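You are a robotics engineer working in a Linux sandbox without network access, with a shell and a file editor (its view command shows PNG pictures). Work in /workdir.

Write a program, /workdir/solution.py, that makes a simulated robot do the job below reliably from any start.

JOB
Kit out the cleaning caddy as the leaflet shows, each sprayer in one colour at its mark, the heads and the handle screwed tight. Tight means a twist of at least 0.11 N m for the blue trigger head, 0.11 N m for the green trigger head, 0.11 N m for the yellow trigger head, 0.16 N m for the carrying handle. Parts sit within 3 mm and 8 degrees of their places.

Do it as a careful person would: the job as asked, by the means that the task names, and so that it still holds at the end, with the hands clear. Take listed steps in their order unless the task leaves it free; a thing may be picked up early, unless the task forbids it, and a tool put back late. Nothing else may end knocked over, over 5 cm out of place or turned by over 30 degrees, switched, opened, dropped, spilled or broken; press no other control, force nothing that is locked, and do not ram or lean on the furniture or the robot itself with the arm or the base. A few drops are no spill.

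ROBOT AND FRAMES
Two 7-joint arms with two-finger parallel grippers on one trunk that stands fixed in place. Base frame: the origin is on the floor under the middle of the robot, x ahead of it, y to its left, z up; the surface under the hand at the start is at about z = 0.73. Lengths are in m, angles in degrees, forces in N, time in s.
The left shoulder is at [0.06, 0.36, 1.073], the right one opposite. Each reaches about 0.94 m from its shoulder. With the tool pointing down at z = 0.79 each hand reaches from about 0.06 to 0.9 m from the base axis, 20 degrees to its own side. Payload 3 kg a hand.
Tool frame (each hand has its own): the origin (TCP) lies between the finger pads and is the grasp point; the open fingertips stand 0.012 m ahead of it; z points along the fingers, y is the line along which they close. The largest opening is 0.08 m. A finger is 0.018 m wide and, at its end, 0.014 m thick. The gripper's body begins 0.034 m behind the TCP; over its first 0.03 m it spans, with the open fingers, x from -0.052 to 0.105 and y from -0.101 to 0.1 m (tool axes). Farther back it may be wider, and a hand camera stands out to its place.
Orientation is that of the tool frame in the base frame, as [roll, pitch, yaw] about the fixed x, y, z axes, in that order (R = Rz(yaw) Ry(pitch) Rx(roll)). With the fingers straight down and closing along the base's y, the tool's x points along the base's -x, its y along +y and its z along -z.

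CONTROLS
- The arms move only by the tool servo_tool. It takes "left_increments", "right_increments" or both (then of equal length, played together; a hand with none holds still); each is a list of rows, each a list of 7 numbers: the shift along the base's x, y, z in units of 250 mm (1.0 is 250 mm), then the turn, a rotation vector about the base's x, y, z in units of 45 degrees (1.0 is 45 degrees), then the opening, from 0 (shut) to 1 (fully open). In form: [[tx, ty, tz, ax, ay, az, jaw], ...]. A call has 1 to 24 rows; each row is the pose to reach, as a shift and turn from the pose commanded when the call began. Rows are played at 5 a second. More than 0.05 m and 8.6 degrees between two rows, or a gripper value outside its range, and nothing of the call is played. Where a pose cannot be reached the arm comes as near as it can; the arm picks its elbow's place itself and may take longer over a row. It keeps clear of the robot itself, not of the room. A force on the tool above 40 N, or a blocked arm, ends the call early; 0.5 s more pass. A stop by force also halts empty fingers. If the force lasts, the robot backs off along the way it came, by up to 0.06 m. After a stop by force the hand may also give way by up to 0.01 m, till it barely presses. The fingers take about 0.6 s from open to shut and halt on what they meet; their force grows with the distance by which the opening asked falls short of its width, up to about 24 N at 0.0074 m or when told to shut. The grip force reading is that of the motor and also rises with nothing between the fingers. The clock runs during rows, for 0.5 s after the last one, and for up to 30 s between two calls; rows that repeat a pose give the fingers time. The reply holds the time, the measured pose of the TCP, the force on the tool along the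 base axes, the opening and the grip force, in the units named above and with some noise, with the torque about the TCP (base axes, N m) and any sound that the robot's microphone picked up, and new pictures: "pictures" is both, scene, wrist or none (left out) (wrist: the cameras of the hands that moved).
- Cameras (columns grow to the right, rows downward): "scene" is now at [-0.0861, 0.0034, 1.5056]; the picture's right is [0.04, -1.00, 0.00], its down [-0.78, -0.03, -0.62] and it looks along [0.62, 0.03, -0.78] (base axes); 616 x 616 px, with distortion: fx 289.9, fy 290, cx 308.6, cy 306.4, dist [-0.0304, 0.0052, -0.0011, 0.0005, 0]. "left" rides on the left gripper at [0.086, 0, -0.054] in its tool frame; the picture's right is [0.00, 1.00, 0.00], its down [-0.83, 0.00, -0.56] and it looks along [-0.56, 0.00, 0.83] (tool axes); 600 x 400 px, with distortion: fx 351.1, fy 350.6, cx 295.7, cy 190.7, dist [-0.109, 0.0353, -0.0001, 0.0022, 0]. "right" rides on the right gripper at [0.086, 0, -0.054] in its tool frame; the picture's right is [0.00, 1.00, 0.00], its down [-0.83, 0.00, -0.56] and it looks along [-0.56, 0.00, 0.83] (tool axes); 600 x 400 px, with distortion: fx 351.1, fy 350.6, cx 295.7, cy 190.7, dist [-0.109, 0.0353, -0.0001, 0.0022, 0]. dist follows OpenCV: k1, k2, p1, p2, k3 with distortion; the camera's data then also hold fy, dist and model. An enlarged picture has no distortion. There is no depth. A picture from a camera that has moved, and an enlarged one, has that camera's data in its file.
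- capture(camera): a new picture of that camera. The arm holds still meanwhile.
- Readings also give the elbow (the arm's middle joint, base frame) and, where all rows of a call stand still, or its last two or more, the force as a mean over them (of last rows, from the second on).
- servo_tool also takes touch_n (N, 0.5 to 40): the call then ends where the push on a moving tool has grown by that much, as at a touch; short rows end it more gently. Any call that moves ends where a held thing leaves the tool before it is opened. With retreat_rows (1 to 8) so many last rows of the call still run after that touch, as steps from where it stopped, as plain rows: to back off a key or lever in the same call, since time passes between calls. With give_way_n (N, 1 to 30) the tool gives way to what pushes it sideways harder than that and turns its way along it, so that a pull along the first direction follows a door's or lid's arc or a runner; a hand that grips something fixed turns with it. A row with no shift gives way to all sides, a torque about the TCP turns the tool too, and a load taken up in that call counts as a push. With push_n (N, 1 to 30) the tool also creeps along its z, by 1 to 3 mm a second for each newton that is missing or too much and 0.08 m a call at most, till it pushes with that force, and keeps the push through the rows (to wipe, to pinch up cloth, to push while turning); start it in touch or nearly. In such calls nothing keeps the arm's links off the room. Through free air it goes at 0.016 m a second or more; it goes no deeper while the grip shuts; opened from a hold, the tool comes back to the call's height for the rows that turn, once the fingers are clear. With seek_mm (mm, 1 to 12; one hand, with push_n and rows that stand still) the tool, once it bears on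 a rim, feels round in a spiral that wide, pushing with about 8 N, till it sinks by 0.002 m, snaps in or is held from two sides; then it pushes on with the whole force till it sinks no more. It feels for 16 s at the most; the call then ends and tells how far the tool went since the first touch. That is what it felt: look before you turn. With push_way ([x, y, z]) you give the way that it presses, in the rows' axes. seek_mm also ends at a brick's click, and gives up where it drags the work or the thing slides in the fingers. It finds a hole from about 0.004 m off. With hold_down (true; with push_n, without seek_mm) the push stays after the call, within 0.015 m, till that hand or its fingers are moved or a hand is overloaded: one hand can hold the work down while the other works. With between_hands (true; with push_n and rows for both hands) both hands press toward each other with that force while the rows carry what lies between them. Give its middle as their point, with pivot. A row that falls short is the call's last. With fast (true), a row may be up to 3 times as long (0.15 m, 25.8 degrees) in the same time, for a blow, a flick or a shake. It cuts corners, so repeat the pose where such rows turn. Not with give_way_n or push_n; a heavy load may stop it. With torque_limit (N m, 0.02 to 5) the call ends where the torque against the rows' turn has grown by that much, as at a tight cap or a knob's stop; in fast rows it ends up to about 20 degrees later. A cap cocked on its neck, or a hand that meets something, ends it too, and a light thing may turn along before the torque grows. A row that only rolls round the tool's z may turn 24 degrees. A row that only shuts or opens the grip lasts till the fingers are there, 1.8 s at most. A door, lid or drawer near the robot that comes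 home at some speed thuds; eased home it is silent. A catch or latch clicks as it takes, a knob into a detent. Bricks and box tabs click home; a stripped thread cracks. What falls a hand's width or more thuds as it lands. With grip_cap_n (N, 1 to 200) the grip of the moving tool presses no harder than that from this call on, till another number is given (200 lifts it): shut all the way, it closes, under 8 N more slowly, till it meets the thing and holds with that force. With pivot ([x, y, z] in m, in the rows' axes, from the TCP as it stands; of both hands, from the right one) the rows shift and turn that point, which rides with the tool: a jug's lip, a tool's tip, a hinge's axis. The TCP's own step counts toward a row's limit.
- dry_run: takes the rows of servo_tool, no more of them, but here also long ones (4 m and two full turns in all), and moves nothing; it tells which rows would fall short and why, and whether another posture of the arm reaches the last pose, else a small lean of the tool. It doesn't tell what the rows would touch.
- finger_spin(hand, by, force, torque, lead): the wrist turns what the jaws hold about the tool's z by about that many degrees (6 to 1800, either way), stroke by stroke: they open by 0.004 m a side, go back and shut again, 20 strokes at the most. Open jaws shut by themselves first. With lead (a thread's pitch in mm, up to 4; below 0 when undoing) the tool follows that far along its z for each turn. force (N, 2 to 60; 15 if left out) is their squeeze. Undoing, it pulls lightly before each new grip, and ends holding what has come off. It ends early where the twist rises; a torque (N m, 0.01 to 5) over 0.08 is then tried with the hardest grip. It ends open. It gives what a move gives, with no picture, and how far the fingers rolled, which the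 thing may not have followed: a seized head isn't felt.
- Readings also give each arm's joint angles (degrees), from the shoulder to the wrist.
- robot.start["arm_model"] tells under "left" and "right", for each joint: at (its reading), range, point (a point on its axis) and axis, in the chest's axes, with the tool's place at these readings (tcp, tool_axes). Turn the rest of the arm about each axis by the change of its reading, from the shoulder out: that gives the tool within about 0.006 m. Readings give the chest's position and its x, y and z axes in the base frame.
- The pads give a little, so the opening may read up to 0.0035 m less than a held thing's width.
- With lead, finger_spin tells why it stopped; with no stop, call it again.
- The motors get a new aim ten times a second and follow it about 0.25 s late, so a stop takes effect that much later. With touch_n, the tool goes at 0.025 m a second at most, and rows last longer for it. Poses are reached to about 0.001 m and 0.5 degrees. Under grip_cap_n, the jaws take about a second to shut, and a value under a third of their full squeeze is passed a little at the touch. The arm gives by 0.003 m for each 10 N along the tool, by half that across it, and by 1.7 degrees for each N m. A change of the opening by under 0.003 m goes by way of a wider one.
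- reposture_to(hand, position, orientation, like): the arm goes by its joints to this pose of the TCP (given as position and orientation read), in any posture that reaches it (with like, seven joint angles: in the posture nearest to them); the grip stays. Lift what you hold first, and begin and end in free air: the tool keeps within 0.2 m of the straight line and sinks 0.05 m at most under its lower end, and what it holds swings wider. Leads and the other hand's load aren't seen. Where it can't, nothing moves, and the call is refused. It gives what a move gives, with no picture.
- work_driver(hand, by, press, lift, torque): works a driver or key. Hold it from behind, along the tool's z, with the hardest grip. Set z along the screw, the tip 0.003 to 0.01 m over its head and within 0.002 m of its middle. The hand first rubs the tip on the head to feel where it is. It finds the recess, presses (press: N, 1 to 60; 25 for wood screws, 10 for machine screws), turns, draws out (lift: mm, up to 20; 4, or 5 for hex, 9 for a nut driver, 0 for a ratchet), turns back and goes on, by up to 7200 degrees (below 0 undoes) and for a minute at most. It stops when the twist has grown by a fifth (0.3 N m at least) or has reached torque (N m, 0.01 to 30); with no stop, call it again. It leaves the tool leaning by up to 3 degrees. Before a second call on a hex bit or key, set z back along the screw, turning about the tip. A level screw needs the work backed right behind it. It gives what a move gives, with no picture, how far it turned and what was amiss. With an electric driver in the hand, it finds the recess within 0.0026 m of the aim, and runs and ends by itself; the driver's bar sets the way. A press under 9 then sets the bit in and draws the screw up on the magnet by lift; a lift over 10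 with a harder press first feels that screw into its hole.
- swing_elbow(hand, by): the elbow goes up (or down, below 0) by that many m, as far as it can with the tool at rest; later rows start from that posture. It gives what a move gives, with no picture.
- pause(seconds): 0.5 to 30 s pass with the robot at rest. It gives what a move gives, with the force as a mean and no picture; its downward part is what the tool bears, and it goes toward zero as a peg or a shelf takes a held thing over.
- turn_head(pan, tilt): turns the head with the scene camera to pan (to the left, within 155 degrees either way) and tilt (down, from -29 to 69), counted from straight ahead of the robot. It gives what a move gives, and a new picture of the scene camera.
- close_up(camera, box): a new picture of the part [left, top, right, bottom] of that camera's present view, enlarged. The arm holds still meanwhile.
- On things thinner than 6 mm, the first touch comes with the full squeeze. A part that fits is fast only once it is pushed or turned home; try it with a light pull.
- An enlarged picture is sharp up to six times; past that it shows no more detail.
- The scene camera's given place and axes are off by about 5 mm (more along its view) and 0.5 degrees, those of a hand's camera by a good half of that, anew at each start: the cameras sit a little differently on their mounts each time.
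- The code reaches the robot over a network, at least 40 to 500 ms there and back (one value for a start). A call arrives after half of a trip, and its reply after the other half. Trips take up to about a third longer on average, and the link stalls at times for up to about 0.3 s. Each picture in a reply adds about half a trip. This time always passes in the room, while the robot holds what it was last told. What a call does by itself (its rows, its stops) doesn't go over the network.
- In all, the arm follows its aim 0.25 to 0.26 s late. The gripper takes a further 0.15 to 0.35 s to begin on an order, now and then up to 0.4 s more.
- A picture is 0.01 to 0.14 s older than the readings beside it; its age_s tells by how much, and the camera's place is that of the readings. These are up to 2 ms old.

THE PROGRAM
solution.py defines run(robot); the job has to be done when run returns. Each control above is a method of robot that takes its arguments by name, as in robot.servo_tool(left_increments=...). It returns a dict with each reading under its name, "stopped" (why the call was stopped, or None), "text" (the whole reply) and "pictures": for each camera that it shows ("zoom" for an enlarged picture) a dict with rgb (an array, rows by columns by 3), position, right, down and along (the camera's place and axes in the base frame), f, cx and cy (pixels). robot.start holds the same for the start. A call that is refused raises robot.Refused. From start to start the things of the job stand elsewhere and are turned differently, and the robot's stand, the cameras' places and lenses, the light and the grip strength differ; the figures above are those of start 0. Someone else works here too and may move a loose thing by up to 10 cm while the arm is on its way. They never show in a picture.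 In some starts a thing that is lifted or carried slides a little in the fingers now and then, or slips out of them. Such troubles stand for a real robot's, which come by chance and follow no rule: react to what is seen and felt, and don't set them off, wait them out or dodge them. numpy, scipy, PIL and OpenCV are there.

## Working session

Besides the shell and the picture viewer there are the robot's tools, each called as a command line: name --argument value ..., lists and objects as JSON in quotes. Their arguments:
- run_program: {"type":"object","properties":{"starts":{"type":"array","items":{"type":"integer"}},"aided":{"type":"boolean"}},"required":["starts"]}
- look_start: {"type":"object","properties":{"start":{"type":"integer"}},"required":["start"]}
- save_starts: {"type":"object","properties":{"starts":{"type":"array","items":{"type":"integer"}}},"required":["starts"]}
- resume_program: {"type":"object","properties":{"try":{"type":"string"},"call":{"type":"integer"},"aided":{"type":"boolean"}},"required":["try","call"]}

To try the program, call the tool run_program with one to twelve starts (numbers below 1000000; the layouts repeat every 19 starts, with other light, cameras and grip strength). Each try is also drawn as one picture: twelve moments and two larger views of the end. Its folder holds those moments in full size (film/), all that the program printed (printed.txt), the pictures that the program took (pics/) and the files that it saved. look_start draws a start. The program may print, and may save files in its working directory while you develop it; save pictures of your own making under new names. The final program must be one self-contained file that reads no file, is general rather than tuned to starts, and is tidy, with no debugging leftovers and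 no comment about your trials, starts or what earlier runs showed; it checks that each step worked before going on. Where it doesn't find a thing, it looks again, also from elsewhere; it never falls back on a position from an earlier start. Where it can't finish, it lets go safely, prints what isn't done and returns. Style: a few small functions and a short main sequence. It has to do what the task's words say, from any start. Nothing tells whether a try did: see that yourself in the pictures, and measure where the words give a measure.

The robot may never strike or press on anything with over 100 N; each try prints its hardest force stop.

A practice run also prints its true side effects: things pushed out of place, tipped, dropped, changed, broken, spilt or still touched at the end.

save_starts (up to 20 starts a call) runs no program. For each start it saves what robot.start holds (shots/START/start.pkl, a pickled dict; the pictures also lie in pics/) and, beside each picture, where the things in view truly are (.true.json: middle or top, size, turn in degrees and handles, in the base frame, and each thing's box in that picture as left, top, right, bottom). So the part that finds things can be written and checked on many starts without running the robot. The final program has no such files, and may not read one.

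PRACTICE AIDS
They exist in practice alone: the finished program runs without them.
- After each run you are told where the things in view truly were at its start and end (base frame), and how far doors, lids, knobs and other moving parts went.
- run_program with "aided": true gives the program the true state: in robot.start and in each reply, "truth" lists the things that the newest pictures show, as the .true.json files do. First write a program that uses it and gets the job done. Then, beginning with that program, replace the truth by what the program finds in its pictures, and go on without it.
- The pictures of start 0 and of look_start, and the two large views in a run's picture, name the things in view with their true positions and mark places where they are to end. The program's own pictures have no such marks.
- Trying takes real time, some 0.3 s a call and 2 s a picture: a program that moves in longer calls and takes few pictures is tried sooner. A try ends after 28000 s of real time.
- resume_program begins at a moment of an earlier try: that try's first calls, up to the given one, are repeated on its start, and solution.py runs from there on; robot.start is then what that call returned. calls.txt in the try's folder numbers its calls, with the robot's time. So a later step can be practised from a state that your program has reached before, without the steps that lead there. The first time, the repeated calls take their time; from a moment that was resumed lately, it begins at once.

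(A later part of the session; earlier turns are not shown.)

run_program --starts '[510,511,512,513,514,515,516,517,518,555]'

```text
start 510: the program ran to its end; ended at 813 s after 276 calls; force stops 0; side effects: none; picture: runs/035_start510/film.png
truly, at the start (base frame, m): cleaning caddy middle [0.586, -0.078, 0.751], turned -66.0 degrees; blue-banded bottle middle [0.36, 0.168, 0.782], turned 109.0 degrees; blue neck ring middle [0.404, 0.008, 0.734], turned -169.0 degrees; dip tube middle [0.64, 0.25, 0.797], turned -90.0 degrees; green-banded bottle middle [0.527, 0.342, 0.782], turned -96.0 degrees; green neck ring middle [0.39, -0.091, 0.734], turned -95.0 degrees; dip tube middle [0.64, 0.2, 0.797], turned -90.0 degrees; yellow-banded bottle middle [0.48, 0.192, 0.782], turned -28.0 degrees; yellow neck ring middle [0.387, 0.257, 0.734], turned 132.0 degrees; dip tube middle [0.64, 0.15, 0.797], turned -90.0 degrees; pumice block middle [0.601, -0.458, 0.748], turned -180.0 degrees; round scrubbing brush middle [0.758, -0.465, 0.76], turned -100.0 degrees; small orange funnel middle [0.572, -0.297, 0.759], turned -9.0 degrees; blue trigger head middle [0.514, -0.36, 0.756], turned 0.0 degrees; green trigger head middle [0.409, -0.449, 0.756], turned -135.0 degrees; yellow trigger head middle [0.365, -0.187, 0.756], turned 84.0 degrees
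truly, at the end (base frame, m): cleaning caddy middle [0.585, -0.078, 0.751], turned -66.0 degrees; blue-banded bottle middle [0.58, 0.029, 0.79], turned 111.0 degrees; blue neck ring middle [0.58, 0.029, 0.82], turned -178.0 degrees; green-banded bottle middle [0.622, -0.062, 0.79], turned -158.0 degrees; green neck ring middle [0.622, -0.062, 0.82], turned -103.0 degrees; dip tube middle [0.622, -0.062, 0.803], turned -99.0 degrees; yellow-banded bottle middle [0.663, -0.153, 0.79], turned -69.0 degrees; yellow neck ring middle [0.663, -0.153, 0.82], turned 124.0 degrees; dip tube middle [0.58, 0.029, 0.803], turned -99.0 degrees; pumice block middle [0.509, -0.004, 0.756], turned 114.0 degrees; round scrubbing brush middle [0.594, -0.194, 0.768], turned -48.0 degrees; small orange funnel middle [0.563, -0.144, 0.789], turned -11.0 degrees; blue trigger head middle [0.577, 0.037, 0.854], turned -66.0 degrees; green trigger head middle [0.618, -0.054, 0.854], turned -67.0 degrees; yellow trigger head middle [0.659, -0.145, 0.854], turned -67.0 degrees; carrying handle middle [0.562, -0.088, 0.838], turned -66.0 degrees
Setback: row 1 steps farther than a row can; nothing moved.
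Setback: the handle has moved.
Setback: row 1 steps farther than a row can; nothing moved.
Setback: row 1 steps farther than a row can; nothing moved.
Setback: row 1 steps farther than a row can; nothing moved.

start 511: the program ran to its end; ended at 890 s after 301 calls; force stops 0; side effects: none; picture: runs/035_start511/film.png
truly, at the start (base frame, m): cleaning caddy middle [0.445, -0.054, 0.751], turned 108.0 degrees; blue-banded bottle middle [0.337, 0.396, 0.782], turned -116.0 degrees; blue neck ring middle [0.457, 0.245, 0.734], turned 136.0 degrees; dip tube middle [0.583, 0.289, 0.797], turned -88.0 degrees; green-banded bottle middle [0.674, 0.175, 0.782], turned -153.0 degrees; green neck ring middle [0.355, 0.244, 0.734], turned -86.0 degrees; dip tube middle [0.584, 0.239, 0.797], turned -88.0 degrees; yellow-banded bottle middle [0.636, 0.057, 0.782], turned -41.0 degrees; yellow neck ring middle [0.342, 0.171, 0.734], turned -69.0 degrees; dip tube middle [0.586, 0.189, 0.797], turned -88.0 degrees; pumice block middle [0.623, -0.323, 0.748], turned 27.0 degrees; round scrubbing brush middle [0.531, -0.287, 0.76], turned -41.0 degrees; small orange funnel middle [0.708, -0.421, 0.759], turned -46.0 degrees; blue trigger head middle [0.412, -0.373, 0.756], turned -14.0 degrees; green trigger head middle [0.348, -0.457, 0.756], turned -153.0 degrees; yellow trigger head middle [0.423, -0.297, 0.756], turned -158.0 degrees
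truly, at the end (base frame, m): cleaning caddy middle [0.445, -0.055, 0.751], turned 108.0 degrees; blue-banded bottle middle [0.439, -0.162, 0.79], turned -75.0 degrees; blue neck ring middle [0.438, -0.163, 0.82], turned 138.0 degrees; dip tube middle [0.376, 0.028, 0.803], turned -91.0 degrees; green-banded bottle middle [0.407, -0.067, 0.79], turned -165.0 degrees; green neck ring middle [0.408, -0.067, 0.82], turned -89.0 degrees; yellow-banded bottle middle [0.376, 0.028, 0.79], turned -75.0 degrees; yellow neck ring middle [0.376, 0.027, 0.82], turned -53.0 degrees; pumice block middle [0.514, -0.138, 0.756], turned -72.0 degrees; round scrubbing brush middle [0.448, 0.061, 0.768], turned -108.0 degrees; small orange funnel middle [0.474, 0.008, 0.789], turned 123.0 degrees; blue trigger head middle [0.441, -0.171, 0.854], turned 107.0 degrees; green trigger head middle [0.41, -0.076, 0.854], turned 108.0 degrees; yellow trigger head middle [0.379, 0.019, 0.854], turned 108.0 degrees; carrying handle middle [0.469, -0.047, 0.838], turned -70.0 degrees; tube rack middle [0.584, 0.238, 0.783], turned -88.0 degrees
Setback: row 1 steps farther than a row can; nothing moved.
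Setback: row 1 steps farther than a row can; nothing moved.
Setback: stopped in row 15 (right hand): the held thing left the tool; the commanded pose is now the measured one.
Setback: the brush has moved.
Setback: the brush has moved.

start 512: the program ran to its end; ended at 2842 s after 537 calls; force stops 0; side effects: none; picture: runs/035_start512/film.png
truly, at the start (base frame, m): cleaning caddy middle [0.439, -0.086, 0.751], turned -85.0 degrees; blue-banded bottle middle [0.614, 0.002, 0.782], turned 65.0 degrees; blue neck ring middle [0.393, 0.229, 0.734], turned -75.0 degrees; dip tube middle [0.496, 0.287, 0.797], turned -74.0 degrees; green-banded bottle middle [0.343, 0.167, 0.782], turned 83.0 degrees; green neck ring middle [0.303, 0.265, 0.734], turned -155.0 degrees; dip tube middle [0.51, 0.239, 0.797], turned -74.0 degrees; yellow-banded bottle middle [0.286, -0.084, 0.782], turned 161.0 degrees; yellow neck ring middle [0.294, 0.044, 0.734], turned 128.0 degrees; dip tube middle [0.523, 0.191, 0.797], turned -74.0 degrees; pumice block middle [0.437, -0.403, 0.748], turned -119.0 degrees; round scrubbing brush middle [0.657, -0.481, 0.76], turned 31.0 degrees; small orange funnel middle [0.528, -0.426, 0.759], turned 18.0 degrees; blue trigger head middle [0.276, -0.299, 0.756], turned 10.0 degrees; green trigger head middle [0.359, -0.396, 0.756], turned 94.0 degrees; yellow trigger head middle [0.447, -0.316, 0.756], turned 152.0 degrees
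truly, at the end (base frame, m): cleaning caddy middle [0.439, -0.086, 0.751], turned -85.0 degrees; blue-banded bottle middle [0.47, 0.017, 0.79], turned 96.0 degrees; blue neck ring middle [0.47, 0.017, 0.82], turned -70.0 degrees; dip tube middle [0.486, -0.182, 0.803], turned -70.0 degrees; green-banded bottle middle [0.479, -0.084, 0.79], turned 95.0 degrees; green neck ring middle [0.48, -0.084, 0.82], turned -153.0 degrees; dip tube middle [0.48, -0.084, 0.803], turned -70.0 degrees; yellow-banded bottle middle [0.486, -0.182, 0.79], turned -175.0 degrees; yellow neck ring middle [0.486, -0.182, 0.82], turned 123.0 degrees; dip tube middle [0.469, 0.018, 0.803], turned -69.0 degrees; pumice block middle [0.437, -0.403, 0.748], turned -119.0 degrees; round scrubbing brush middle [0.657, -0.481, 0.76], turned 31.0 degrees; small orange funnel middle [0.528, -0.426, 0.759], turned 18.0 degrees; blue trigger head middle [0.447, -0.037, 0.775], turned 7.0 degrees; green trigger head middle [0.359, -0.396, 0.756], turned 94.0 degrees; yellow trigger head middle [0.447, -0.316, 0.756], turned 152.0 degrees
Setback: stopped in row 9 (right hand): the held thing left the tool; the commanded pose is now the measured one.
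Setback: stopped in row 17 (left hand): the held thing left the tool; the commanded pose is now the measured one.
Stopped: too many moves. Not done: blue trigger head, green trigger head, yellow trigger head, handle, brush, pumice, funnel.

start 513: the program ran to its end; ended at 767 s after 268 calls; force stops 0; side effects: none; picture: runs/035_start513/film.png
truly, at the start (base frame, m): cleaning caddy middle [0.585, -0.007, 0.751], turned -90.0 degrees; blue-banded bottle middle [0.698, 0.273, 0.782], turned -62.0 degrees; blue neck ring middle [0.463, 0.136, 0.734], turned 171.0 degrees; dip tube middle [0.558, 0.411, 0.797], turned -87.0 degrees; green-banded bottle middle [0.445, 0.044, 0.782], turned -3.0 degrees; green neck ring middle [0.433, 0.343, 0.734], turned 123.0 degrees; dip tube middle [0.561, 0.361, 0.797], turned -87.0 degrees; yellow-banded bottle middle [0.534, 0.205, 0.782], turned -99.0 degrees; yellow neck ring middle [0.375, 0.012, 0.734], turned 56.0 degrees; dip tube middle [0.563, 0.311, 0.797], turned -87.0 degrees; pumice block middle [0.596, -0.364, 0.748], turned 96.0 degrees; round scrubbing brush middle [0.727, -0.059, 0.76], turned 53.0 degrees; small orange funnel middle [0.44, -0.086, 0.759], turned -18.0 degrees; blue trigger head middle [0.441, -0.269, 0.756], turned -82.0 degrees; green trigger head middle [0.524, -0.42, 0.756], turned -71.0 degrees; yellow trigger head middle [0.528, -0.291, 0.756], turned -58.0 degrees
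truly, at the end (base frame, m): cleaning caddy middle [0.585, -0.007, 0.751], turned -90.0 degrees; blue-banded bottle middle [0.625, 0.093, 0.79], turned -93.0 degrees; blue neck ring middle [0.625, 0.094, 0.82], turned 169.0 degrees; dip tube middle [0.624, -0.107, 0.803], turned -93.0 degrees; green-banded bottle middle [0.625, -0.007, 0.79], turned -3.0 degrees; green neck ring middle [0.624, -0.007, 0.82], turned 122.0 degrees; dip tube middle [0.625, -0.006, 0.803], turned -94.0 degrees; yellow-banded bottle middle [0.624, -0.107, 0.79], turned -93.0 degrees; yellow neck ring middle [0.624, -0.107, 0.82], turned 27.0 degrees; dip tube middle [0.625, 0.093, 0.803], turned -93.0 degrees; pumice block middle [0.546, 0.094, 0.756], turned -90.0 degrees; round scrubbing brush middle [0.544, -0.116, 0.768], turned -80.0 degrees; small orange funnel middle [0.538, -0.056, 0.789], turned -63.0 degrees; blue trigger head middle [0.626, 0.102, 0.854], turned -91.0 degrees; green trigger head middle [0.625, 0.002, 0.854], turned -91.0 degrees; yellow trigger head middle [0.624, -0.098, 0.854], turned -91.0 degrees
Setback: row 1 steps farther than a row can; nothing moved.
Setback: stopped in row 8 (right hand): the held thing left the tool; the commanded pose is now the measured one.

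start 514: the program ran to its end; ended at 725 s after 248 calls; force stops 0; side effects: none; picture: runs/035_start514/film.png
truly, at the start (base frame, m): cleaning caddy middle [0.439, 0.038, 0.751], turned -6.0 degrees; blue-banded bottle middle [0.602, 0.206, 0.782], turned 107.0 degrees; blue neck ring middle [0.324, 0.37, 0.734], turned -81.0 degrees; dip tube middle [0.63, 0.467, 0.797], turned -118.0 degrees; green-banded bottle middle [0.395, 0.4, 0.782], turned 131.0 degrees; green neck ring middle [0.387, 0.192, 0.734], turned -138.0 degrees; dip tube middle [0.606, 0.423, 0.797], turned -118.0 degrees; yellow-banded bottle middle [0.398, 0.3, 0.782], turned 2.0 degrees; yellow neck ring middle [0.477, 0.174, 0.734], turned 62.0 degrees; dip tube middle [0.582, 0.379, 0.797], turned -118.0 degrees; pumice block middle [0.577, -0.155, 0.748], turned -90.0 degrees; round scrubbing brush middle [0.597, -0.276, 0.76], turned 79.0 degrees; small orange funnel middle [0.492, -0.313, 0.759], turned -177.0 degrees; blue trigger head middle [0.49, -0.135, 0.756], turned -29.0 degrees; green trigger head middle [0.343, -0.309, 0.756], turned -159.0 degrees; yellow trigger head middle [0.362, -0.118, 0.756], turned -165.0 degrees
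truly, at the end (base frame, m): cleaning caddy middle [0.439, 0.037, 0.751], turned -7.0 degrees; blue-banded bottle middle [0.345, 0.089, 0.79], turned 80.0 degrees; blue neck ring middle [0.344, 0.088, 0.82], turned -77.0 degrees; green-banded bottle middle [0.444, 0.077, 0.79], turned 80.0 degrees; green neck ring middle [0.444, 0.077, 0.82], turned -135.0 degrees; dip tube middle [0.443, 0.076, 0.803], turned -117.0 degrees; yellow-banded bottle middle [0.543, 0.065, 0.79], turned -9.0 degrees; yellow neck ring middle [0.543, 0.065, 0.82], turned 65.0 degrees; dip tube middle [0.344, 0.088, 0.803], turned -116.0 degrees; pumice block middle [0.335, 0.009, 0.756], turned -7.0 degrees; round scrubbing brush middle [0.543, -0.015, 0.768], turned 163.0 degrees; small orange funnel middle [0.484, -0.016, 0.789], turned 175.0 degrees; blue trigger head middle [0.336, 0.09, 0.854], turned -7.0 degrees; green trigger head middle [0.435, 0.078, 0.854], turned -8.0 degrees; yellow trigger head middle [0.535, 0.066, 0.854], turned -6.0 degrees; carrying handle middle [0.436, 0.012, 0.838], turned -7.0 degrees
Setback: row 1 steps farther than a row can; nothing moved.

start 515: the program ran to its end; ended at 977 s after 334 calls; force stops 0; side effects: none; picture: runs/035_start515/film.png
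truly, at the start (base frame, m): cleaning caddy middle [0.516, -0.039, 0.751], turned -100.0 degrees; blue-banded bottle middle [0.357, 0.102, 0.782], turned 84.0 degrees; blue neck ring middle [0.421, 0.345, 0.734], turned 96.0 degrees; dip tube middle [0.513, 0.284, 0.797], turned -91.0 degrees; green-banded bottle middle [0.681, 0.135, 0.782], turned 67.0 degrees; green neck ring middle [0.309, 0.348, 0.734], turned -97.0 degrees; dip tube middle [0.512, 0.234, 0.797], turned -91.0 degrees; yellow-banded bottle middle [0.361, 0.022, 0.782], turned -144.0 degrees; yellow neck ring middle [0.522, 0.405, 0.734], turned -144.0 degrees; dip tube middle [0.511, 0.184, 0.797], turned -91.0 degrees; pumice block middle [0.366, -0.275, 0.748], turned -47.0 degrees; round scrubbing brush middle [0.326, -0.162, 0.76], turned 108.0 degrees; small orange funnel middle [0.459, -0.425, 0.759], turned 83.0 degrees; blue trigger head middle [0.324, -0.375, 0.756], turned 143.0 degrees; green trigger head middle [0.338, -0.466, 0.756], turned 156.0 degrees; yellow trigger head middle [0.452, -0.276, 0.756], turned -25.0 degrees
truly, at the end (base frame, m): cleaning caddy middle [0.515, -0.039, 0.751], turned -99.0 degrees; blue-banded bottle middle [0.57, 0.053, 0.79], turned 78.0 degrees; blue neck ring middle [0.57, 0.053, 0.82], turned 96.0 degrees; green-banded bottle middle [0.554, -0.045, 0.79], turned 78.0 degrees; green neck ring middle [0.554, -0.046, 0.82], turned -60.0 degrees; yellow-banded bottle middle [0.538, -0.144, 0.79], turned 168.0 degrees; yellow neck ring middle [0.538, -0.144, 0.82], turned -155.0 degrees; dip tube middle [0.57, 0.054, 0.803], turned -88.0 degrees; pumice block middle [0.49, 0.066, 0.756], turned 81.0 degrees; round scrubbing brush middle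 [0.458, -0.14, 0.768], turned 9.0 degrees; small orange funnel middle [0.46, -0.08, 0.789], turned 179.0 degrees; blue trigger head middle [0.572, 0.062, 0.854], turned -99.0 degrees; green trigger head middle [0.555, -0.037, 0.854], turned -98.0 degrees; yellow trigger head middle [0.539, -0.135, 0.854], turned -100.0 degrees; carrying handle middle [0.49, -0.035, 0.838], turned 82.0 degrees; tube rack middle [0.511, 0.267, 0.783], turned -90.0 degrees
Setback: stopped in row 7 (left hand): the held thing left the tool; the commanded pose is now the measured one.
Setback: stopped in row 10 (left hand): the held thing left the tool; the commanded pose is now the measured one.
Setback: row 1 steps farther than a row can; nothing moved.
Setback: row 1 steps farther than a row can; nothing moved.
Setback: row 1 steps farther than a row can; nothing moved.
Setback: row 1 steps farther than a row can; nothing moved.
Setback: row 1 steps farther than a row can; nothing moved.
Setback: row 1 steps farther than a row can; nothing moved.
Setback: row 1 steps farther than a row can; nothing moved.

start 516: the program ran to its end; ended at 809 s after 264 calls; force stops 0; side effects: none; picture: runs/035_start516/film.png
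truly, at the start (base frame, m): cleaning caddy middle [0.452, -0.004, 0.751], turned 97.0 degrees; blue-banded bottle middle [0.649, 0.155, 0.782], turned 58.0 degrees; blue neck ring middle [0.309, 0.353, 0.734], turned 146.0 degrees; dip tube middle [0.599, 0.368, 0.797], turned -93.0 degrees; green-banded bottle middle [0.686, 0.268, 0.782], turned 102.0 degrees; green neck ring middle [0.449, 0.502, 0.734], turned -132.0 degrees; dip tube middle [0.596, 0.318, 0.797], turned -93.0 degrees; yellow-banded bottle middle [0.386, 0.405, 0.782], turned -20.0 degrees; yellow neck ring middle [0.415, 0.286, 0.734], turned -7.0 degrees; dip tube middle [0.593, 0.268, 0.797], turned -93.0 degrees; pumice block middle [0.546, -0.394, 0.748], turned -50.0 degrees; round scrubbing brush middle [0.638, 0.035, 0.76], turned 87.0 degrees; small orange funnel middle [0.673, -0.392, 0.759], turned -92.0 degrees; blue trigger head middle [0.349, -0.254, 0.756], turned 103.0 degrees; green trigger head middle [0.407, -0.38, 0.756], turned 156.0 degrees; yellow trigger head middle [0.457, -0.244, 0.756], turned 40.0 degrees
truly, at the end (base frame, m): cleaning caddy middle [0.453, -0.004, 0.751], turned 97.0 degrees; blue-banded bottle middle [0.425, -0.108, 0.79], turned 4.0 degrees; blue neck ring middle [0.425, -0.107, 0.82], turned 134.0 degrees; green-banded bottle middle [0.413, -0.008, 0.79], turned 94.0 degrees; green neck ring middle [0.413, -0.008, 0.82], turned -129.0 degrees; yellow-banded bottle middle [0.401, 0.091, 0.79], turned 4.0 degrees; yellow neck ring middle [0.402, 0.091, 0.82], turned -3.0 degrees; dip tube middle [0.424, -0.108, 0.803], turned -102.0 degrees; pumice block middle [0.504, -0.098, 0.756], turned -83.0 degrees; round scrubbing brush middle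 [0.481, 0.109, 0.768], turned -173.0 degrees; small orange funnel middle [0.493, 0.052, 0.789], turned 81.0 degrees; blue trigger head middle [0.426, -0.116, 0.854], turned 96.0 degrees; green trigger head middle [0.414, -0.017, 0.854], turned 96.0 degrees; yellow trigger head middle [0.402, 0.082, 0.854], turned 97.0 degrees; carrying handle middle [0.477, -0.001, 0.838], turned 96.0 degrees; tube rack middle [0.596, 0.318, 0.783], turned -93.0 degrees
Setback: row 1 steps farther than a row can; nothing moved.
Setback: the pumice is not squarely between the fingers.

start 517: the program ran to its end; ended at 785 s after 281 calls; force stops 0; side effects: none; picture: runs/035_start517/film.png
truly, at the start (base frame, m): cleaning caddy middle [0.504, 0.053, 0.751], turned -175.0 degrees; blue-banded bottle middle [0.561, 0.204, 0.782], turned -114.0 degrees; blue neck ring middle [0.445, 0.5, 0.734], turned -87.0 degrees; dip tube middle [0.599, 0.471, 0.797], turned -119.0 degrees; green-banded bottle middle [0.778, 0.334, 0.782], turned 91.0 degrees; green neck ring middle [0.701, 0.148, 0.734], turned 3.0 degrees; dip tube middle [0.574, 0.428, 0.797], turned -119.0 degrees; yellow-banded bottle middle [0.373, 0.435, 0.782], turned 66.0 degrees; yellow neck ring middle [0.479, 0.256, 0.734], turned 64.0 degrees; dip tube middle [0.55, 0.384, 0.797], turned -119.0 degrees; pumice block middle [0.533, -0.201, 0.748], turned 104.0 degrees; round scrubbing brush middle [0.634, -0.375, 0.76], turned 21.0 degrees; small orange funnel middle [0.458, -0.367, 0.759], turned -161.0 degrees; blue trigger head middle [0.448, -0.207, 0.756], turned 148.0 degrees; green trigger head middle [0.453, -0.285, 0.756], turned 23.0 degrees; yellow trigger head middle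 [0.41, -0.132, 0.756], turned 15.0 degrees
truly, at the end (base frame, m): cleaning caddy middle [0.503, 0.053, 0.751], turned -175.0 degrees; blue-banded bottle middle [0.606, 0.023, 0.79], turned -88.0 degrees; blue neck ring middle [0.606, 0.022, 0.82], turned -83.0 degrees; green-banded bottle middle [0.507, 0.014, 0.79], turned 92.0 degrees; green neck ring middle [0.507, 0.014, 0.82], turned -43.0 degrees; dip tube middle [0.507, 0.013, 0.803], turned -116.0 degrees; yellow-banded bottle middle [0.407, 0.004, 0.79], turned 93.0 degrees; yellow neck ring middle [0.407, 0.004, 0.82], turned 65.0 degrees; dip tube middle [0.606, 0.022, 0.803], turned -118.0 degrees; pumice block middle [0.598, 0.102, 0.756], turned 6.0 degrees; round scrubbing brush middle [0.39, 0.082, 0.768], turned -22.0 degrees; small orange funnel middle [0.449, 0.096, 0.789], turned -129.0 degrees; blue trigger head middle [0.615, 0.023, 0.854], turned -176.0 degrees; green trigger head middle [0.516, 0.014, 0.854], turned -176.0 degrees; yellow trigger head middle [0.416, 0.004, 0.854], turned -179.0 degrees; carrying handle middle [0.501, 0.078, 0.838], turned 6.0 degrees
Setback: row 1 steps farther than a row can; nothing moved.
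Setback: row 1 steps farther than a row can; nothing moved.
Setback: row 1 steps farther than a row can; nothing moved.

start 518: the program ran to its end; ended at 773 s after 260 calls; force stops 0; side effects: none; picture: runs/035_start518/film.png
truly, at the start (base frame, m): cleaning caddy middle [0.503, -0.01, 0.751], turned 149.0 degrees; blue-banded bottle middle [0.36, 0.363, 0.782], turned 2.0 degrees; blue neck ring middle [0.316, 0.245, 0.734], turned 93.0 degrees; dip tube middle [0.51, 0.322, 0.797], turned -123.0 degrees; green-banded bottle middle [0.378, 0.478, 0.782], turned 36.0 degrees; green neck ring middle [0.606, 0.414, 0.734], turned -8.0 degrees; dip tube middle [0.482, 0.281, 0.797], turned -123.0 degrees; yellow-banded bottle middle [0.261, -0.025, 0.782], turned -24.0 degrees; yellow neck ring middle [0.267, 0.311, 0.734], turned 143.0 degrees; dip tube middle [0.455, 0.239, 0.797], turned -123.0 degrees; pumice block middle [0.382, -0.241, 0.748], turned -84.0 degrees; round scrubbing brush middle [0.38, -0.349, 0.76], turned -100.0 degrees; small orange funnel middle [0.474, -0.336, 0.759], turned 86.0 degrees; blue trigger head middle [0.272, -0.294, 0.756], turned -103.0 degrees; green trigger head middle [0.421, -0.51, 0.756], turned -51.0 degrees; yellow trigger head middle [0.279, -0.137, 0.756], turned 122.0 degrees
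truly, at the end (base frame, m): cleaning caddy middle [0.503, -0.01, 0.751], turned 149.0 degrees; blue-banded bottle middle [0.569, -0.095, 0.79], turned -34.0 degrees; blue neck ring middle [0.568, -0.095, 0.82], turned 86.0 degrees; dip tube middle [0.397, 0.007, 0.803], turned -124.0 degrees; green-banded bottle middle [0.483, -0.044, 0.79], turned 56.0 degrees; green neck ring middle [0.483, -0.044, 0.82], turned -15.0 degrees; dip tube middle [0.483, -0.044, 0.803], turned -124.0 degrees; yellow-banded bottle middle [0.397, 0.007, 0.79], turned -34.0 degrees; yellow neck ring middle [0.397, 0.007, 0.82], turned 168.0 degrees; dip tube middle [0.569, -0.095, 0.803], turned -124.0 degrees; pumice block middle [0.61, -0.027, 0.756], turned -31.0 degrees; round scrubbing brush middle [0.43, 0.082, 0.768], turned -58.0 degrees; small orange funnel middle [0.485, 0.057, 0.789], turned -3.0 degrees; blue trigger head middle [0.576, -0.1, 0.854], turned 150.0 degrees; green trigger head middle [0.49, -0.049, 0.854], turned 148.0 degrees; yellow trigger head middle [0.404, 0.003, 0.854], turned 147.0 degrees

start 555: the program ran to its end; ended at 618 s after 205 calls; force stops 0; side effects: caddy head blue on the floor; picture: runs/035_start555/film.png
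truly, at the start (base frame, m): cleaning caddy middle [0.504, 0.053, 0.751], turned -175.0 degrees; blue-banded bottle middle [0.561, 0.204, 0.782], turned -114.0 degrees; blue neck ring middle [0.445, 0.5, 0.734], turned -87.0 degrees; dip tube middle [0.599, 0.472, 0.797], turned -119.0 degrees; green-banded bottle middle [0.778, 0.334, 0.782], turned 91.0 degrees; green neck ring middle [0.7, 0.148, 0.734], turned 3.0 degrees; dip tube middle [0.574, 0.428, 0.797], turned -119.0 degrees; yellow-banded bottle middle [0.372, 0.436, 0.782], turned 66.0 degrees; yellow neck ring middle [0.479, 0.256, 0.734], turned 64.0 degrees; dip tube middle [0.549, 0.384, 0.797], turned -119.0 degrees; pumice block middle [0.533, -0.201, 0.748], turned 104.0 degrees; round scrubbing brush middle [0.634, -0.374, 0.76], turned 21.0 degrees; small orange funnel middle [0.458, -0.367, 0.759], turned -161.0 degrees; blue trigger head middle [0.448, -0.207, 0.756], turned 148.0 degrees; green trigger head middle [0.453, -0.285, 0.756], turned 23.0 degrees; yellow trigger head middle [0.41, -0.132, 0.756], turned 15.0 degrees
truly, at the end (base frame, m): cleaning caddy middle [0.504, 0.053, 0.751], turned -175.0 degrees; blue-banded bottle middle [0.606, 0.022, 0.79], turned -85.0 degrees; blue neck ring middle [0.606, 0.022, 0.82], turned -97.0 degrees; green-banded bottle middle [0.508, 0.013, 0.79], turned -88.0 degrees; green neck ring middle [0.508, 0.014, 0.82], turned -41.0 degrees; yellow-banded bottle middle [0.408, 0.004, 0.79], turned 92.0 degrees; yellow neck ring middle [0.408, 0.004, 0.82], turned 68.0 degrees; dip tube middle [0.607, 0.021, 0.803], turned -115.0 degrees; pumice block middle [0.533, -0.201, 0.748], turned 104.0 degrees; round scrubbing brush middle [0.634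, -0.374, 0.76], turned 21.0 degrees; small orange funnel middle [0.458, -0.367, 0.759], turned -161.0 degrees; blue trigger head middle [0.423, -0.142, 0.015], turned -107.0 degrees; green trigger head middle [0.516, 0.014, 0.854], turned -175.0 degrees; yellow trigger head middle [0.417, 0.005, 0.854], turned -176.0 degrees; carrying handle middle [0.525, -0.104, 0.807], turned 3.0 degrees; tube rack middle [0.574, 0.428, 0.783], turned -119.0 degrees
Setback: stopped in row 18 (left hand): the held thing left the tool; the commanded pose is now the measured one.
Setback: stopped in row 10 (right hand): the held thing left the tool; the commanded pose is now the measured one.
Stopped: the blue trigger head is nowhere to be seen. Not done: blue trigger head, handle, brush, pumice, funnel.
```

```bash
cd /workdir && ls runs 2>/dev/null | tail -5; ls; cat dev/lg.sh; wc -l src/*
```

```text
035_start515
035_start516
035_start517
035_start518
035_start555
build.sh
dev
final.sh
pics
runs
shots
solution.py
src
src_old1
src_old2
src_old3
src_old4
start0
#!/bin/bash
# lg.sh run from to [grep]
awk -v a=$2 -v b=$3 '{n=substr($1,2)+0; if (substr($1,1,1)!="[" || (n>=a && n<=b)) print}' runs/$1/log.txt | sed -E 's/ +/ /g; s/\[ /[/g; s/ \]/]/g; s/ o \[[^]]*,([^],]*)\]/ y\1/; s/ q \([^)]*\)//; s/trigger //; s/neck //; s/dip tube of the ([a-z]*) bottle/\1 tube/; s/ tilt 0.0\/0 *$//; s/ 1 q / q/; s/ Tz -?0.0[0-4]//; s/\{.touch_n.: ([0-9.]+)\}/t\1/' | grep -E "${4:-.}" | cut -c1-${W:-170}
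   347 src/a_shapes.py
   362 src/b_vision.py
   242 src/c_arm.py
   438 src/d_cell.py
   608 src/e_work.py
   110 src/z_debug.py
  2107 total
```

```bash
cd /workdir && W=200 bash dev/lg.sh 035_start515 0 9999 "SETBACK|regrasp" | head -60; cat src/c_arm*
```

```text
[32 117] SETBACK stopped in row 7 (left hand): the held thing left the tool; the commanded pose is now the measured one
[42 151] SETBACK stopped in row 10 (left hand): the held thing left the tool; the commanded pose is now the measured one
[130 432] regrasp [1.29 -0.45 0.14] [-0. 0. -0.17]
[132 440] regrasp [-0.61 0.35 0.56] [-0.17 -0.11 0.12]
[135 450] regrasp [-0.21 0.25 0.08] [0.28 0.3 0.12]
[138 460] regrasp [-0.61 -0.75 -1.09] [-0.06 0.08 0.02]
[160 516] regrasp [0.77 1.64 0.89] [-0.13 0.15 0.19]
[160 516] SETBACK row 1 steps farther than a row can; nothing moved
[168 537] regrasp [0.02 1.78 0.92] [0.14 -0.01 -0.08]
[168 537] SETBACK row 1 steps farther than a row can; nothing moved
[176 557] regrasp [1.14 -0.97 -1.86] [-0.08 -0.06 0.13]
[176 557] SETBACK row 1 steps farther than a row can; nothing moved
[184 578] regrasp [0.51 1.89 -0.73] [0.23 0.19 0.18]
[184 578] SETBACK row 1 steps farther than a row can; nothing moved
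[213 648] regrasp [0.99 -0.22 -0.84] [0.14 0.14 -0.21]
[216 658] regrasp [0.29 0.08 -0.22] [-0.14 -0.14 0.09]
[219 667] regrasp [0.09 -0.42 -2.59] [-0.21 -0.07 0.09]
[219 667] SETBACK row 1 steps farther than a row can; nothing moved
[227 688] regrasp [-0.41 -1.14 -0.27] [-0.07 0.21 0.16]
[244 732] regrasp [0.04 1.08 0.15] [-0.14 0.02 -0.19]
[247 742] regrasp [0.04 0.78 -0.82] [-0.02 -0.14 0.11]
[250 752] regrasp [-0.96 1.38 -0.99] [0.22 0.04 0.01]
[253 761] regrasp [0.34 -0.32 -1.37] [0.16 0.12 0.11]
[256 771] regrasp [0.44 -1.02 1.66] [-0.2 0.1 0.01]
[256 771] SETBACK row 1 steps farther than a row can; nothing moved
[264 792] regrasp [0.89 -0.02 -1.62] [-0.2 0.1 -0.27]
[267 802] regrasp [0.29 0.58 -2.59] [0.12 -0.16 0.05]
[267 802] SETBACK row 1 steps farther than a row can; nothing moved
[275 823] regrasp [-1.16 -1.3 0.44] [-0.26 0.17 0.11]


# ---------------------------------------------------------------- the arms
# An aim is (x, y, z, yaw, lean): the fingers point down, turned by yaw about the vertical and
# leaning about the line along which they close, the camera's side rising with the lean.

FINGER = Shape((None, box((-9.5, 9.5), (0, 14.5), (12, -9))),
               (None, np.vstack([box((-9.5, 9.5), (4, 14.5), [-9]), box((-11, 11), (14, 27), (-24, -45))])))
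HAND = Shape((None, np.vstack([box((-21, 21), (-101.5, 101.5), [-34]), box((-32, 32), (-103, 103), (-100, -250))])),
             (None, box((-53, 0), (-18, 18), (-44, -250))),
             (None, [[x, y, z] for x, z in ((72, -62), (95, -48), (109, -68), (30, -88), (30, -250), (109, -250))
                     for y in (-14, 14)]),
             (None, lathe((46, -105), (46, -300), sides=12)))
CAMERA, SIGHT = np.array([0.086, 0, -0.054]), np.array([-0.56, 0, 0.83])
UPPER_ARM, FOREARM, WRIST_BACK, WRIST_ASIDE = 0.327, 0.393, 0.207, 0.088
# Balls that enclose wrist and forearm: how far each lies toward the elbow and to the side, and its radius.
WRIST = np.array([(0, 0, 0.075), *[(back, side * way, 0.064) for way in (-1, 1) for back, side in
                                   ((0, 0.07), (0.06, 0.075), (0.12, 0.06), (0.2, 0.03))]])


def tool_frame(aim):
    lean = cv2.Rodrigues(np.radians([0.0, aim[4], 0.0]))[0]
    return frame(aim[:3], aim[3]) @ frame(axes=lean * [-1, 1, -1])


def aim_of(pose, near_yaw):
    yaw = heading(pose[:, 1]) - 90
    return np.r_[pose[:3, 3], near_yaw + wrap(yaw - near_yaw), np.degrees(np.arctan2(pose[2, 0], -pose[2, 2]))]


def raised(aim, by):
    return aim + [0, 0, by, 0, 0]


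def backed(aim, by):
    """The aim drawn back along the fingers."""
    return aim - np.r_[by * tool_frame(aim)[:3, 2], 0, 0]


def way_up(aim, back, height):
    """Waypoints from an aim: back along the fingers, straight up to a height, and less leaning there."""
    out = backed(aim, back)
    top = raised(out, max(height - out[2], 0))
    return [aim, out, top, np.r_[top[:4], np.clip(top[4], -34, 34)]]


def sighting(target, distance, yaw, lean):
    """The aim from which the hand's camera has the target in the middle of its picture."""
    axes = tool_frame([0, 0, 0, yaw, lean])[:3, :3]
    return np.r_[target - axes @ (CAMERA + distance * SIGHT), yaw, lean]


class Arm:
    """One arm: its readings, its moves and its camera."""

    def __init__(self, robot, side):
        self.robot, self.side, self.reply = robot, side, robot.start
        model = robot.start["arm_model"][side]
        self.shoulder = np.array(robot.start["chest position"]) + model["point"][1]
        self.outwards = np.sign(self.shoulder[1])
        way = -np.sign(np.dot(model["axis"][6], model["tool_axes"][2]))
        self.roll_range = np.sort(way * np.array(model["range"][6]))
        self.sent, self.aim = self.pose, aim_of(self.pose, 0)
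        self.opening, self.held, self.took, self.mount = 0.08, None, None, np.zeros(7)
        self.free_moves, self.barred = 0, []

    def read(self, name):
        return np.array(self.reply[f"{self.side}_{name}"])

    @property
    def pose(self):
        axes = Rotation.from_euler("xyz", self.read("orientation"), degrees=True).as_matrix()
        return frame(self.read("position"), axes=axes)

    def grips(self):
        """Whether something is between the fingers; a very thin thing cannot be felt, and is taken to be."""
        return self.read("opening") > 0.004 or bool(self.held and self.held.hold.width < 0.004)

    def reluctance(self, aim):
        """What it costs to try an aim, by how often a move to one like it has gone wrong (inf: too often)."""
        count = sum((abs(aim - other) < (0.07, 0.07, 0.07, 20, 8)).all() for other in self.barred)
        return 10 * count if count < 2 else np.inf

    def bearing(self, point):
        return heading(point[:2] - self.shoulder[:2])

    def lowest_yaw(self):
        """How far the hand can turn clockwise where it is."""
        return self.bearing(self.aim) + self.roll_range[0] + 30

    def posture(self, aim):
        """The middles of the wrist's balls with the elbow up, and how hard the aim is to reach (inf: not at all)."""
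        axes = tool_frame(aim)[:3, :3]
        flange = aim[:3] - WRIST_BACK * axes[:, 2]
        aside = home = across(self.shoulder - flange, axes[:, 2])
        for _ in range(2):
            wrist = flange + WRIST_ASIDE * aside
            span, out = np.linalg.norm(wrist - self.shoulder), unit(wrist - self.shoulder)
            dip = np.arccos(np.clip((FOREARM ** 2 + span ** 2 - UPPER_ARM ** 2) / (2 * FOREARM * span), -1, 1)) + 0.21
            forearm = np.cos(dip) * out - np.sin(dip) * across(UP, out)
            aside = across(0.3 * home + forearm * np.sign(forearm @ home), axes[:, 2])
        plain = aim[3] - self.bearing(wrist)
        roll = plain + wrap(np.degrees(np.arctan2(aside @ axes[:, 1], aside @ axes[:, 0])) - plain)
        bend = np.degrees(np.arctan2(-forearm @ aside, forearm @ axes[:, 2]))
        room = np.array([(0.71 - span) / 0.05, (span - 0.225) / 0.05, (bend + 22) / 25, (165 - bend) / 20,
                         (roll - self.roll_range[0] - 10) / 20, (self.roll_range[1] - 10 - roll) / 20,
                         (aim[1] * self.outwards + 0.35) / 0.2, (flange[0] - 0.06) / 0.06])
        self.debug = span, bend, roll
        other = 2 * (aside @ home) * home - aside if forearm @ home > -0.15 else aside  # the wrist may go either way
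        balls = np.vstack([flange + WRIST_ASIDE * side + WRIST[:, :2] @ [-forearm, np.cross(axes[:, 2], side)]
                           for side in (aside, other)])
        return balls, np.inf if room.min() < 0 else 3 * np.sum(np.maximum(1 - room, 0) ** 2)

    def gaps(self, aim, opening, cloud):
        """How far each piece of the hand, the wrist and the fingers stay from the table and the cloud."""
        tool, (balls, _) = tool_frame(aim), self.posture(aim)
        local = carry(np.linalg.inv(tool), cloud)
        gaps = [min(s.gap(local), carry(tool, s.corners)[:, 2].min() - TABLE) for s in HAND.solids]
        high = cloud[cloud[:, 2] > balls[:, 2].min() - 0.11]
        free = np.minimum(cdist(balls, high).min(1, initial=1), balls[:, 2] - TABLE)
        gaps.append((free.reshape(2, -1) - WRIST[:, 2]).min())
        local = local[cloud[:, 2] > aim[2] - tip_depth(aim[4])]
        local[:, 1] = abs(local[:, 1]) - opening / 2
        return np.array(gaps + [min(s.gap(local) for s in FINGER.solids)])

    def fingers(self):
        return [Thing("finger", FINGER, self.pose @ frame(yaw=yaw) @ frame((0, self.read("opening") / 2, 0)))
                for yaw in (0, 180)]

    def view(self):
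        """The picture of the hand's camera that came with the last move, else a new one."""
        if self.side not in self.reply.get("pictures", {}):
            self.reply = {**self.reply, "pictures": self.robot.capture(camera=self.side)["pictures"]}
        if "view" not in self.reply:
            self.reply = {**self.reply, "view": View(self.reply["pictures"][self.side], self.mount, self.fingers())}
        return self.reply["view"]

    def stretch(self, aim, step=0.04, turn=7.5):
        """Rows (aims with the opening) from the present aim to this one, which becomes the present."""
        change = aim - self.aim
        count = int(np.ceil(max(np.linalg.norm(change[:3]) / step, np.hypot(*change[3:]) / turn, 1) - 1e-6))
        rows = [np.r_[self.aim + change * (i + 1) / count, self.opening] for i in range(count)]
        self.aim = np.array(aim, float)
        return rows

    def rest(self, opening=None):
        """A row that stands still, and one that then sets the opening."""
        rows = self.stretch(self.aim)
        if opening is not None:
            self.opening = opening
            rows += self.stretch(self.aim)
        return rows

    def play(self, rows, look=False, **options):
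        """Run the rows, in as many calls as it takes; return why they were stopped, if they were."""
        rows = rows + rows[-1:] if look else rows
        while rows:
            table, previous = [], np.zeros(3)
            for row in rows[:24]:
                turn = Rotation.from_matrix(tool_frame(row)[:3, :3] @ self.sent[:3, :3].T).as_rotvec(degrees=True)
                turn = min(turn, turn - 360 * unit(turn), key=lambda v: np.linalg.norm(v - previous))
                if table and np.linalg.norm(turn - previous) > 8.5 and np.linalg.norm(turn[:2]) > 0.01:
                    break
                table.append([*((row[:3] - self.sent[:3, 3]) / 0.25), *(turn / 45), row[5] / 0.08])
                previous = turn
            last, rows = rows[len(table) - 1], rows[len(table):]
            try:
                self.reply = self.robot.servo_tool(**{f"{self.side}_increments": np.array(table).tolist()},
                                                   pictures="wrist" if look and not rows else "none", **options)
            except self.robot.Refused as refusal:
                self.go_on_from(self.sent)
                raise Trouble(str(refusal)) from refusal
            stopped = self.follow(last, options, not rows)
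            if stopped:
                return stopped
        return None

    def follow(self, last, options, finished):
        """Keep track of the pose that the arm is commanded to after a call that was to end at last."""
        stopped, pose, sent = self.reply["stopped"], self.pose, tool_frame(last)
        miss, twist = self.lag(sent)
        if stopped or "push_n" in options:
            self.free_moves = 0
        if stopped and "row's line" in stopped:
            way = unit(sent[:3, 3] - self.sent[:3, 3])
            sent[:3, 3] += way * (miss @ way)
        elif not stopped and "push_n" in options and "seek_mm" not in options and np.linalg.norm(twist) < 4:
            sent[2, 3] = pose[2, 3] - 0.0003 * self.read("force")[2]
        elif stopped or "seek_mm" in options or np.linalg.norm(miss) > 0.008 or np.linalg.norm(twist) > 4:
            self.go_on_from(pose)
            return stopped or "the arm fell short"
        self.sent = sent
        if finished or stopped:
            self.aim = np.r_[sent[:3, 3], last[3:5]]
        return stopped

    def lag(self, sent):
        """The shift and the turn from this pose to the measured one."""
        pose = self.pose
        return (pose - sent)[:3, 3], Rotation.from_matrix(pose[:3, :3] @ sent[:3, :3].T).as_rotvec(degrees=True)

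    def go_on_from(self, pose):
        roll = self.read("joint angles")[6] * self.outwards
        self.sent, self.aim, self.free_moves = pose, aim_of(pose, roll + self.bearing(pose[:3, 3])), 0

    def unwind(self):
        """Bring the joints back to their plain posture, leaving the hand where it is."""
        try:
            self.reply = self.robot.reposture_to(
                hand=self.side, position=self.read("position").tolist(), orientation=self.read("orientation").tolist(),
                like=[0, 0, 0, 120, 0, 60, self.read("joint angles")[6].item()])
        except self.robot.Refused:
            return
        self.go_on_from(self.pose)

    def raise_elbow(self):
        """Bring the elbow back up, where the clearances take it to be."""
        with suppress(self.robot.Refused):
            self.reply = self.robot.swing_elbow(hand=self.side, by=0.2)
        note("elbow", self.side, self.read("joint angles"), self.lag(self.sent))

    def move(self, *aims, look=False, step=0.04, **options):
        """Go through the aims, halting at each."""
        rows = []
        for aim in aims:
            if np.abs(aim - self.aim).max() > 1e-5:
                rows += rows[-1:] + self.stretch(aim, step)
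        stopped = self.play(rows or self.rest(), look, **options)
        if not stopped:
            self.reckon()
        return stopped

    def reckon(self):
        """The mean lag of free moves tells what a stop or a push has left as the commanded pose."""
        self.free_moves = min(self.free_moves + 1, 4)
        miss, twist = np.array(self.lag(self.sent)) / self.free_moves
        self.sent = frame(self.sent[:3, 3] + miss, axes=cv2.Rodrigues(np.radians(twist))[0] @ self.sent[:3, :3])


def tip_depth(lean):
    """How far the fingertips reach below the grasp point."""
    return 0.012 * np.cos(np.radians(lean)) + 0.009 * abs(np.sin(np.radians(lean)))
```

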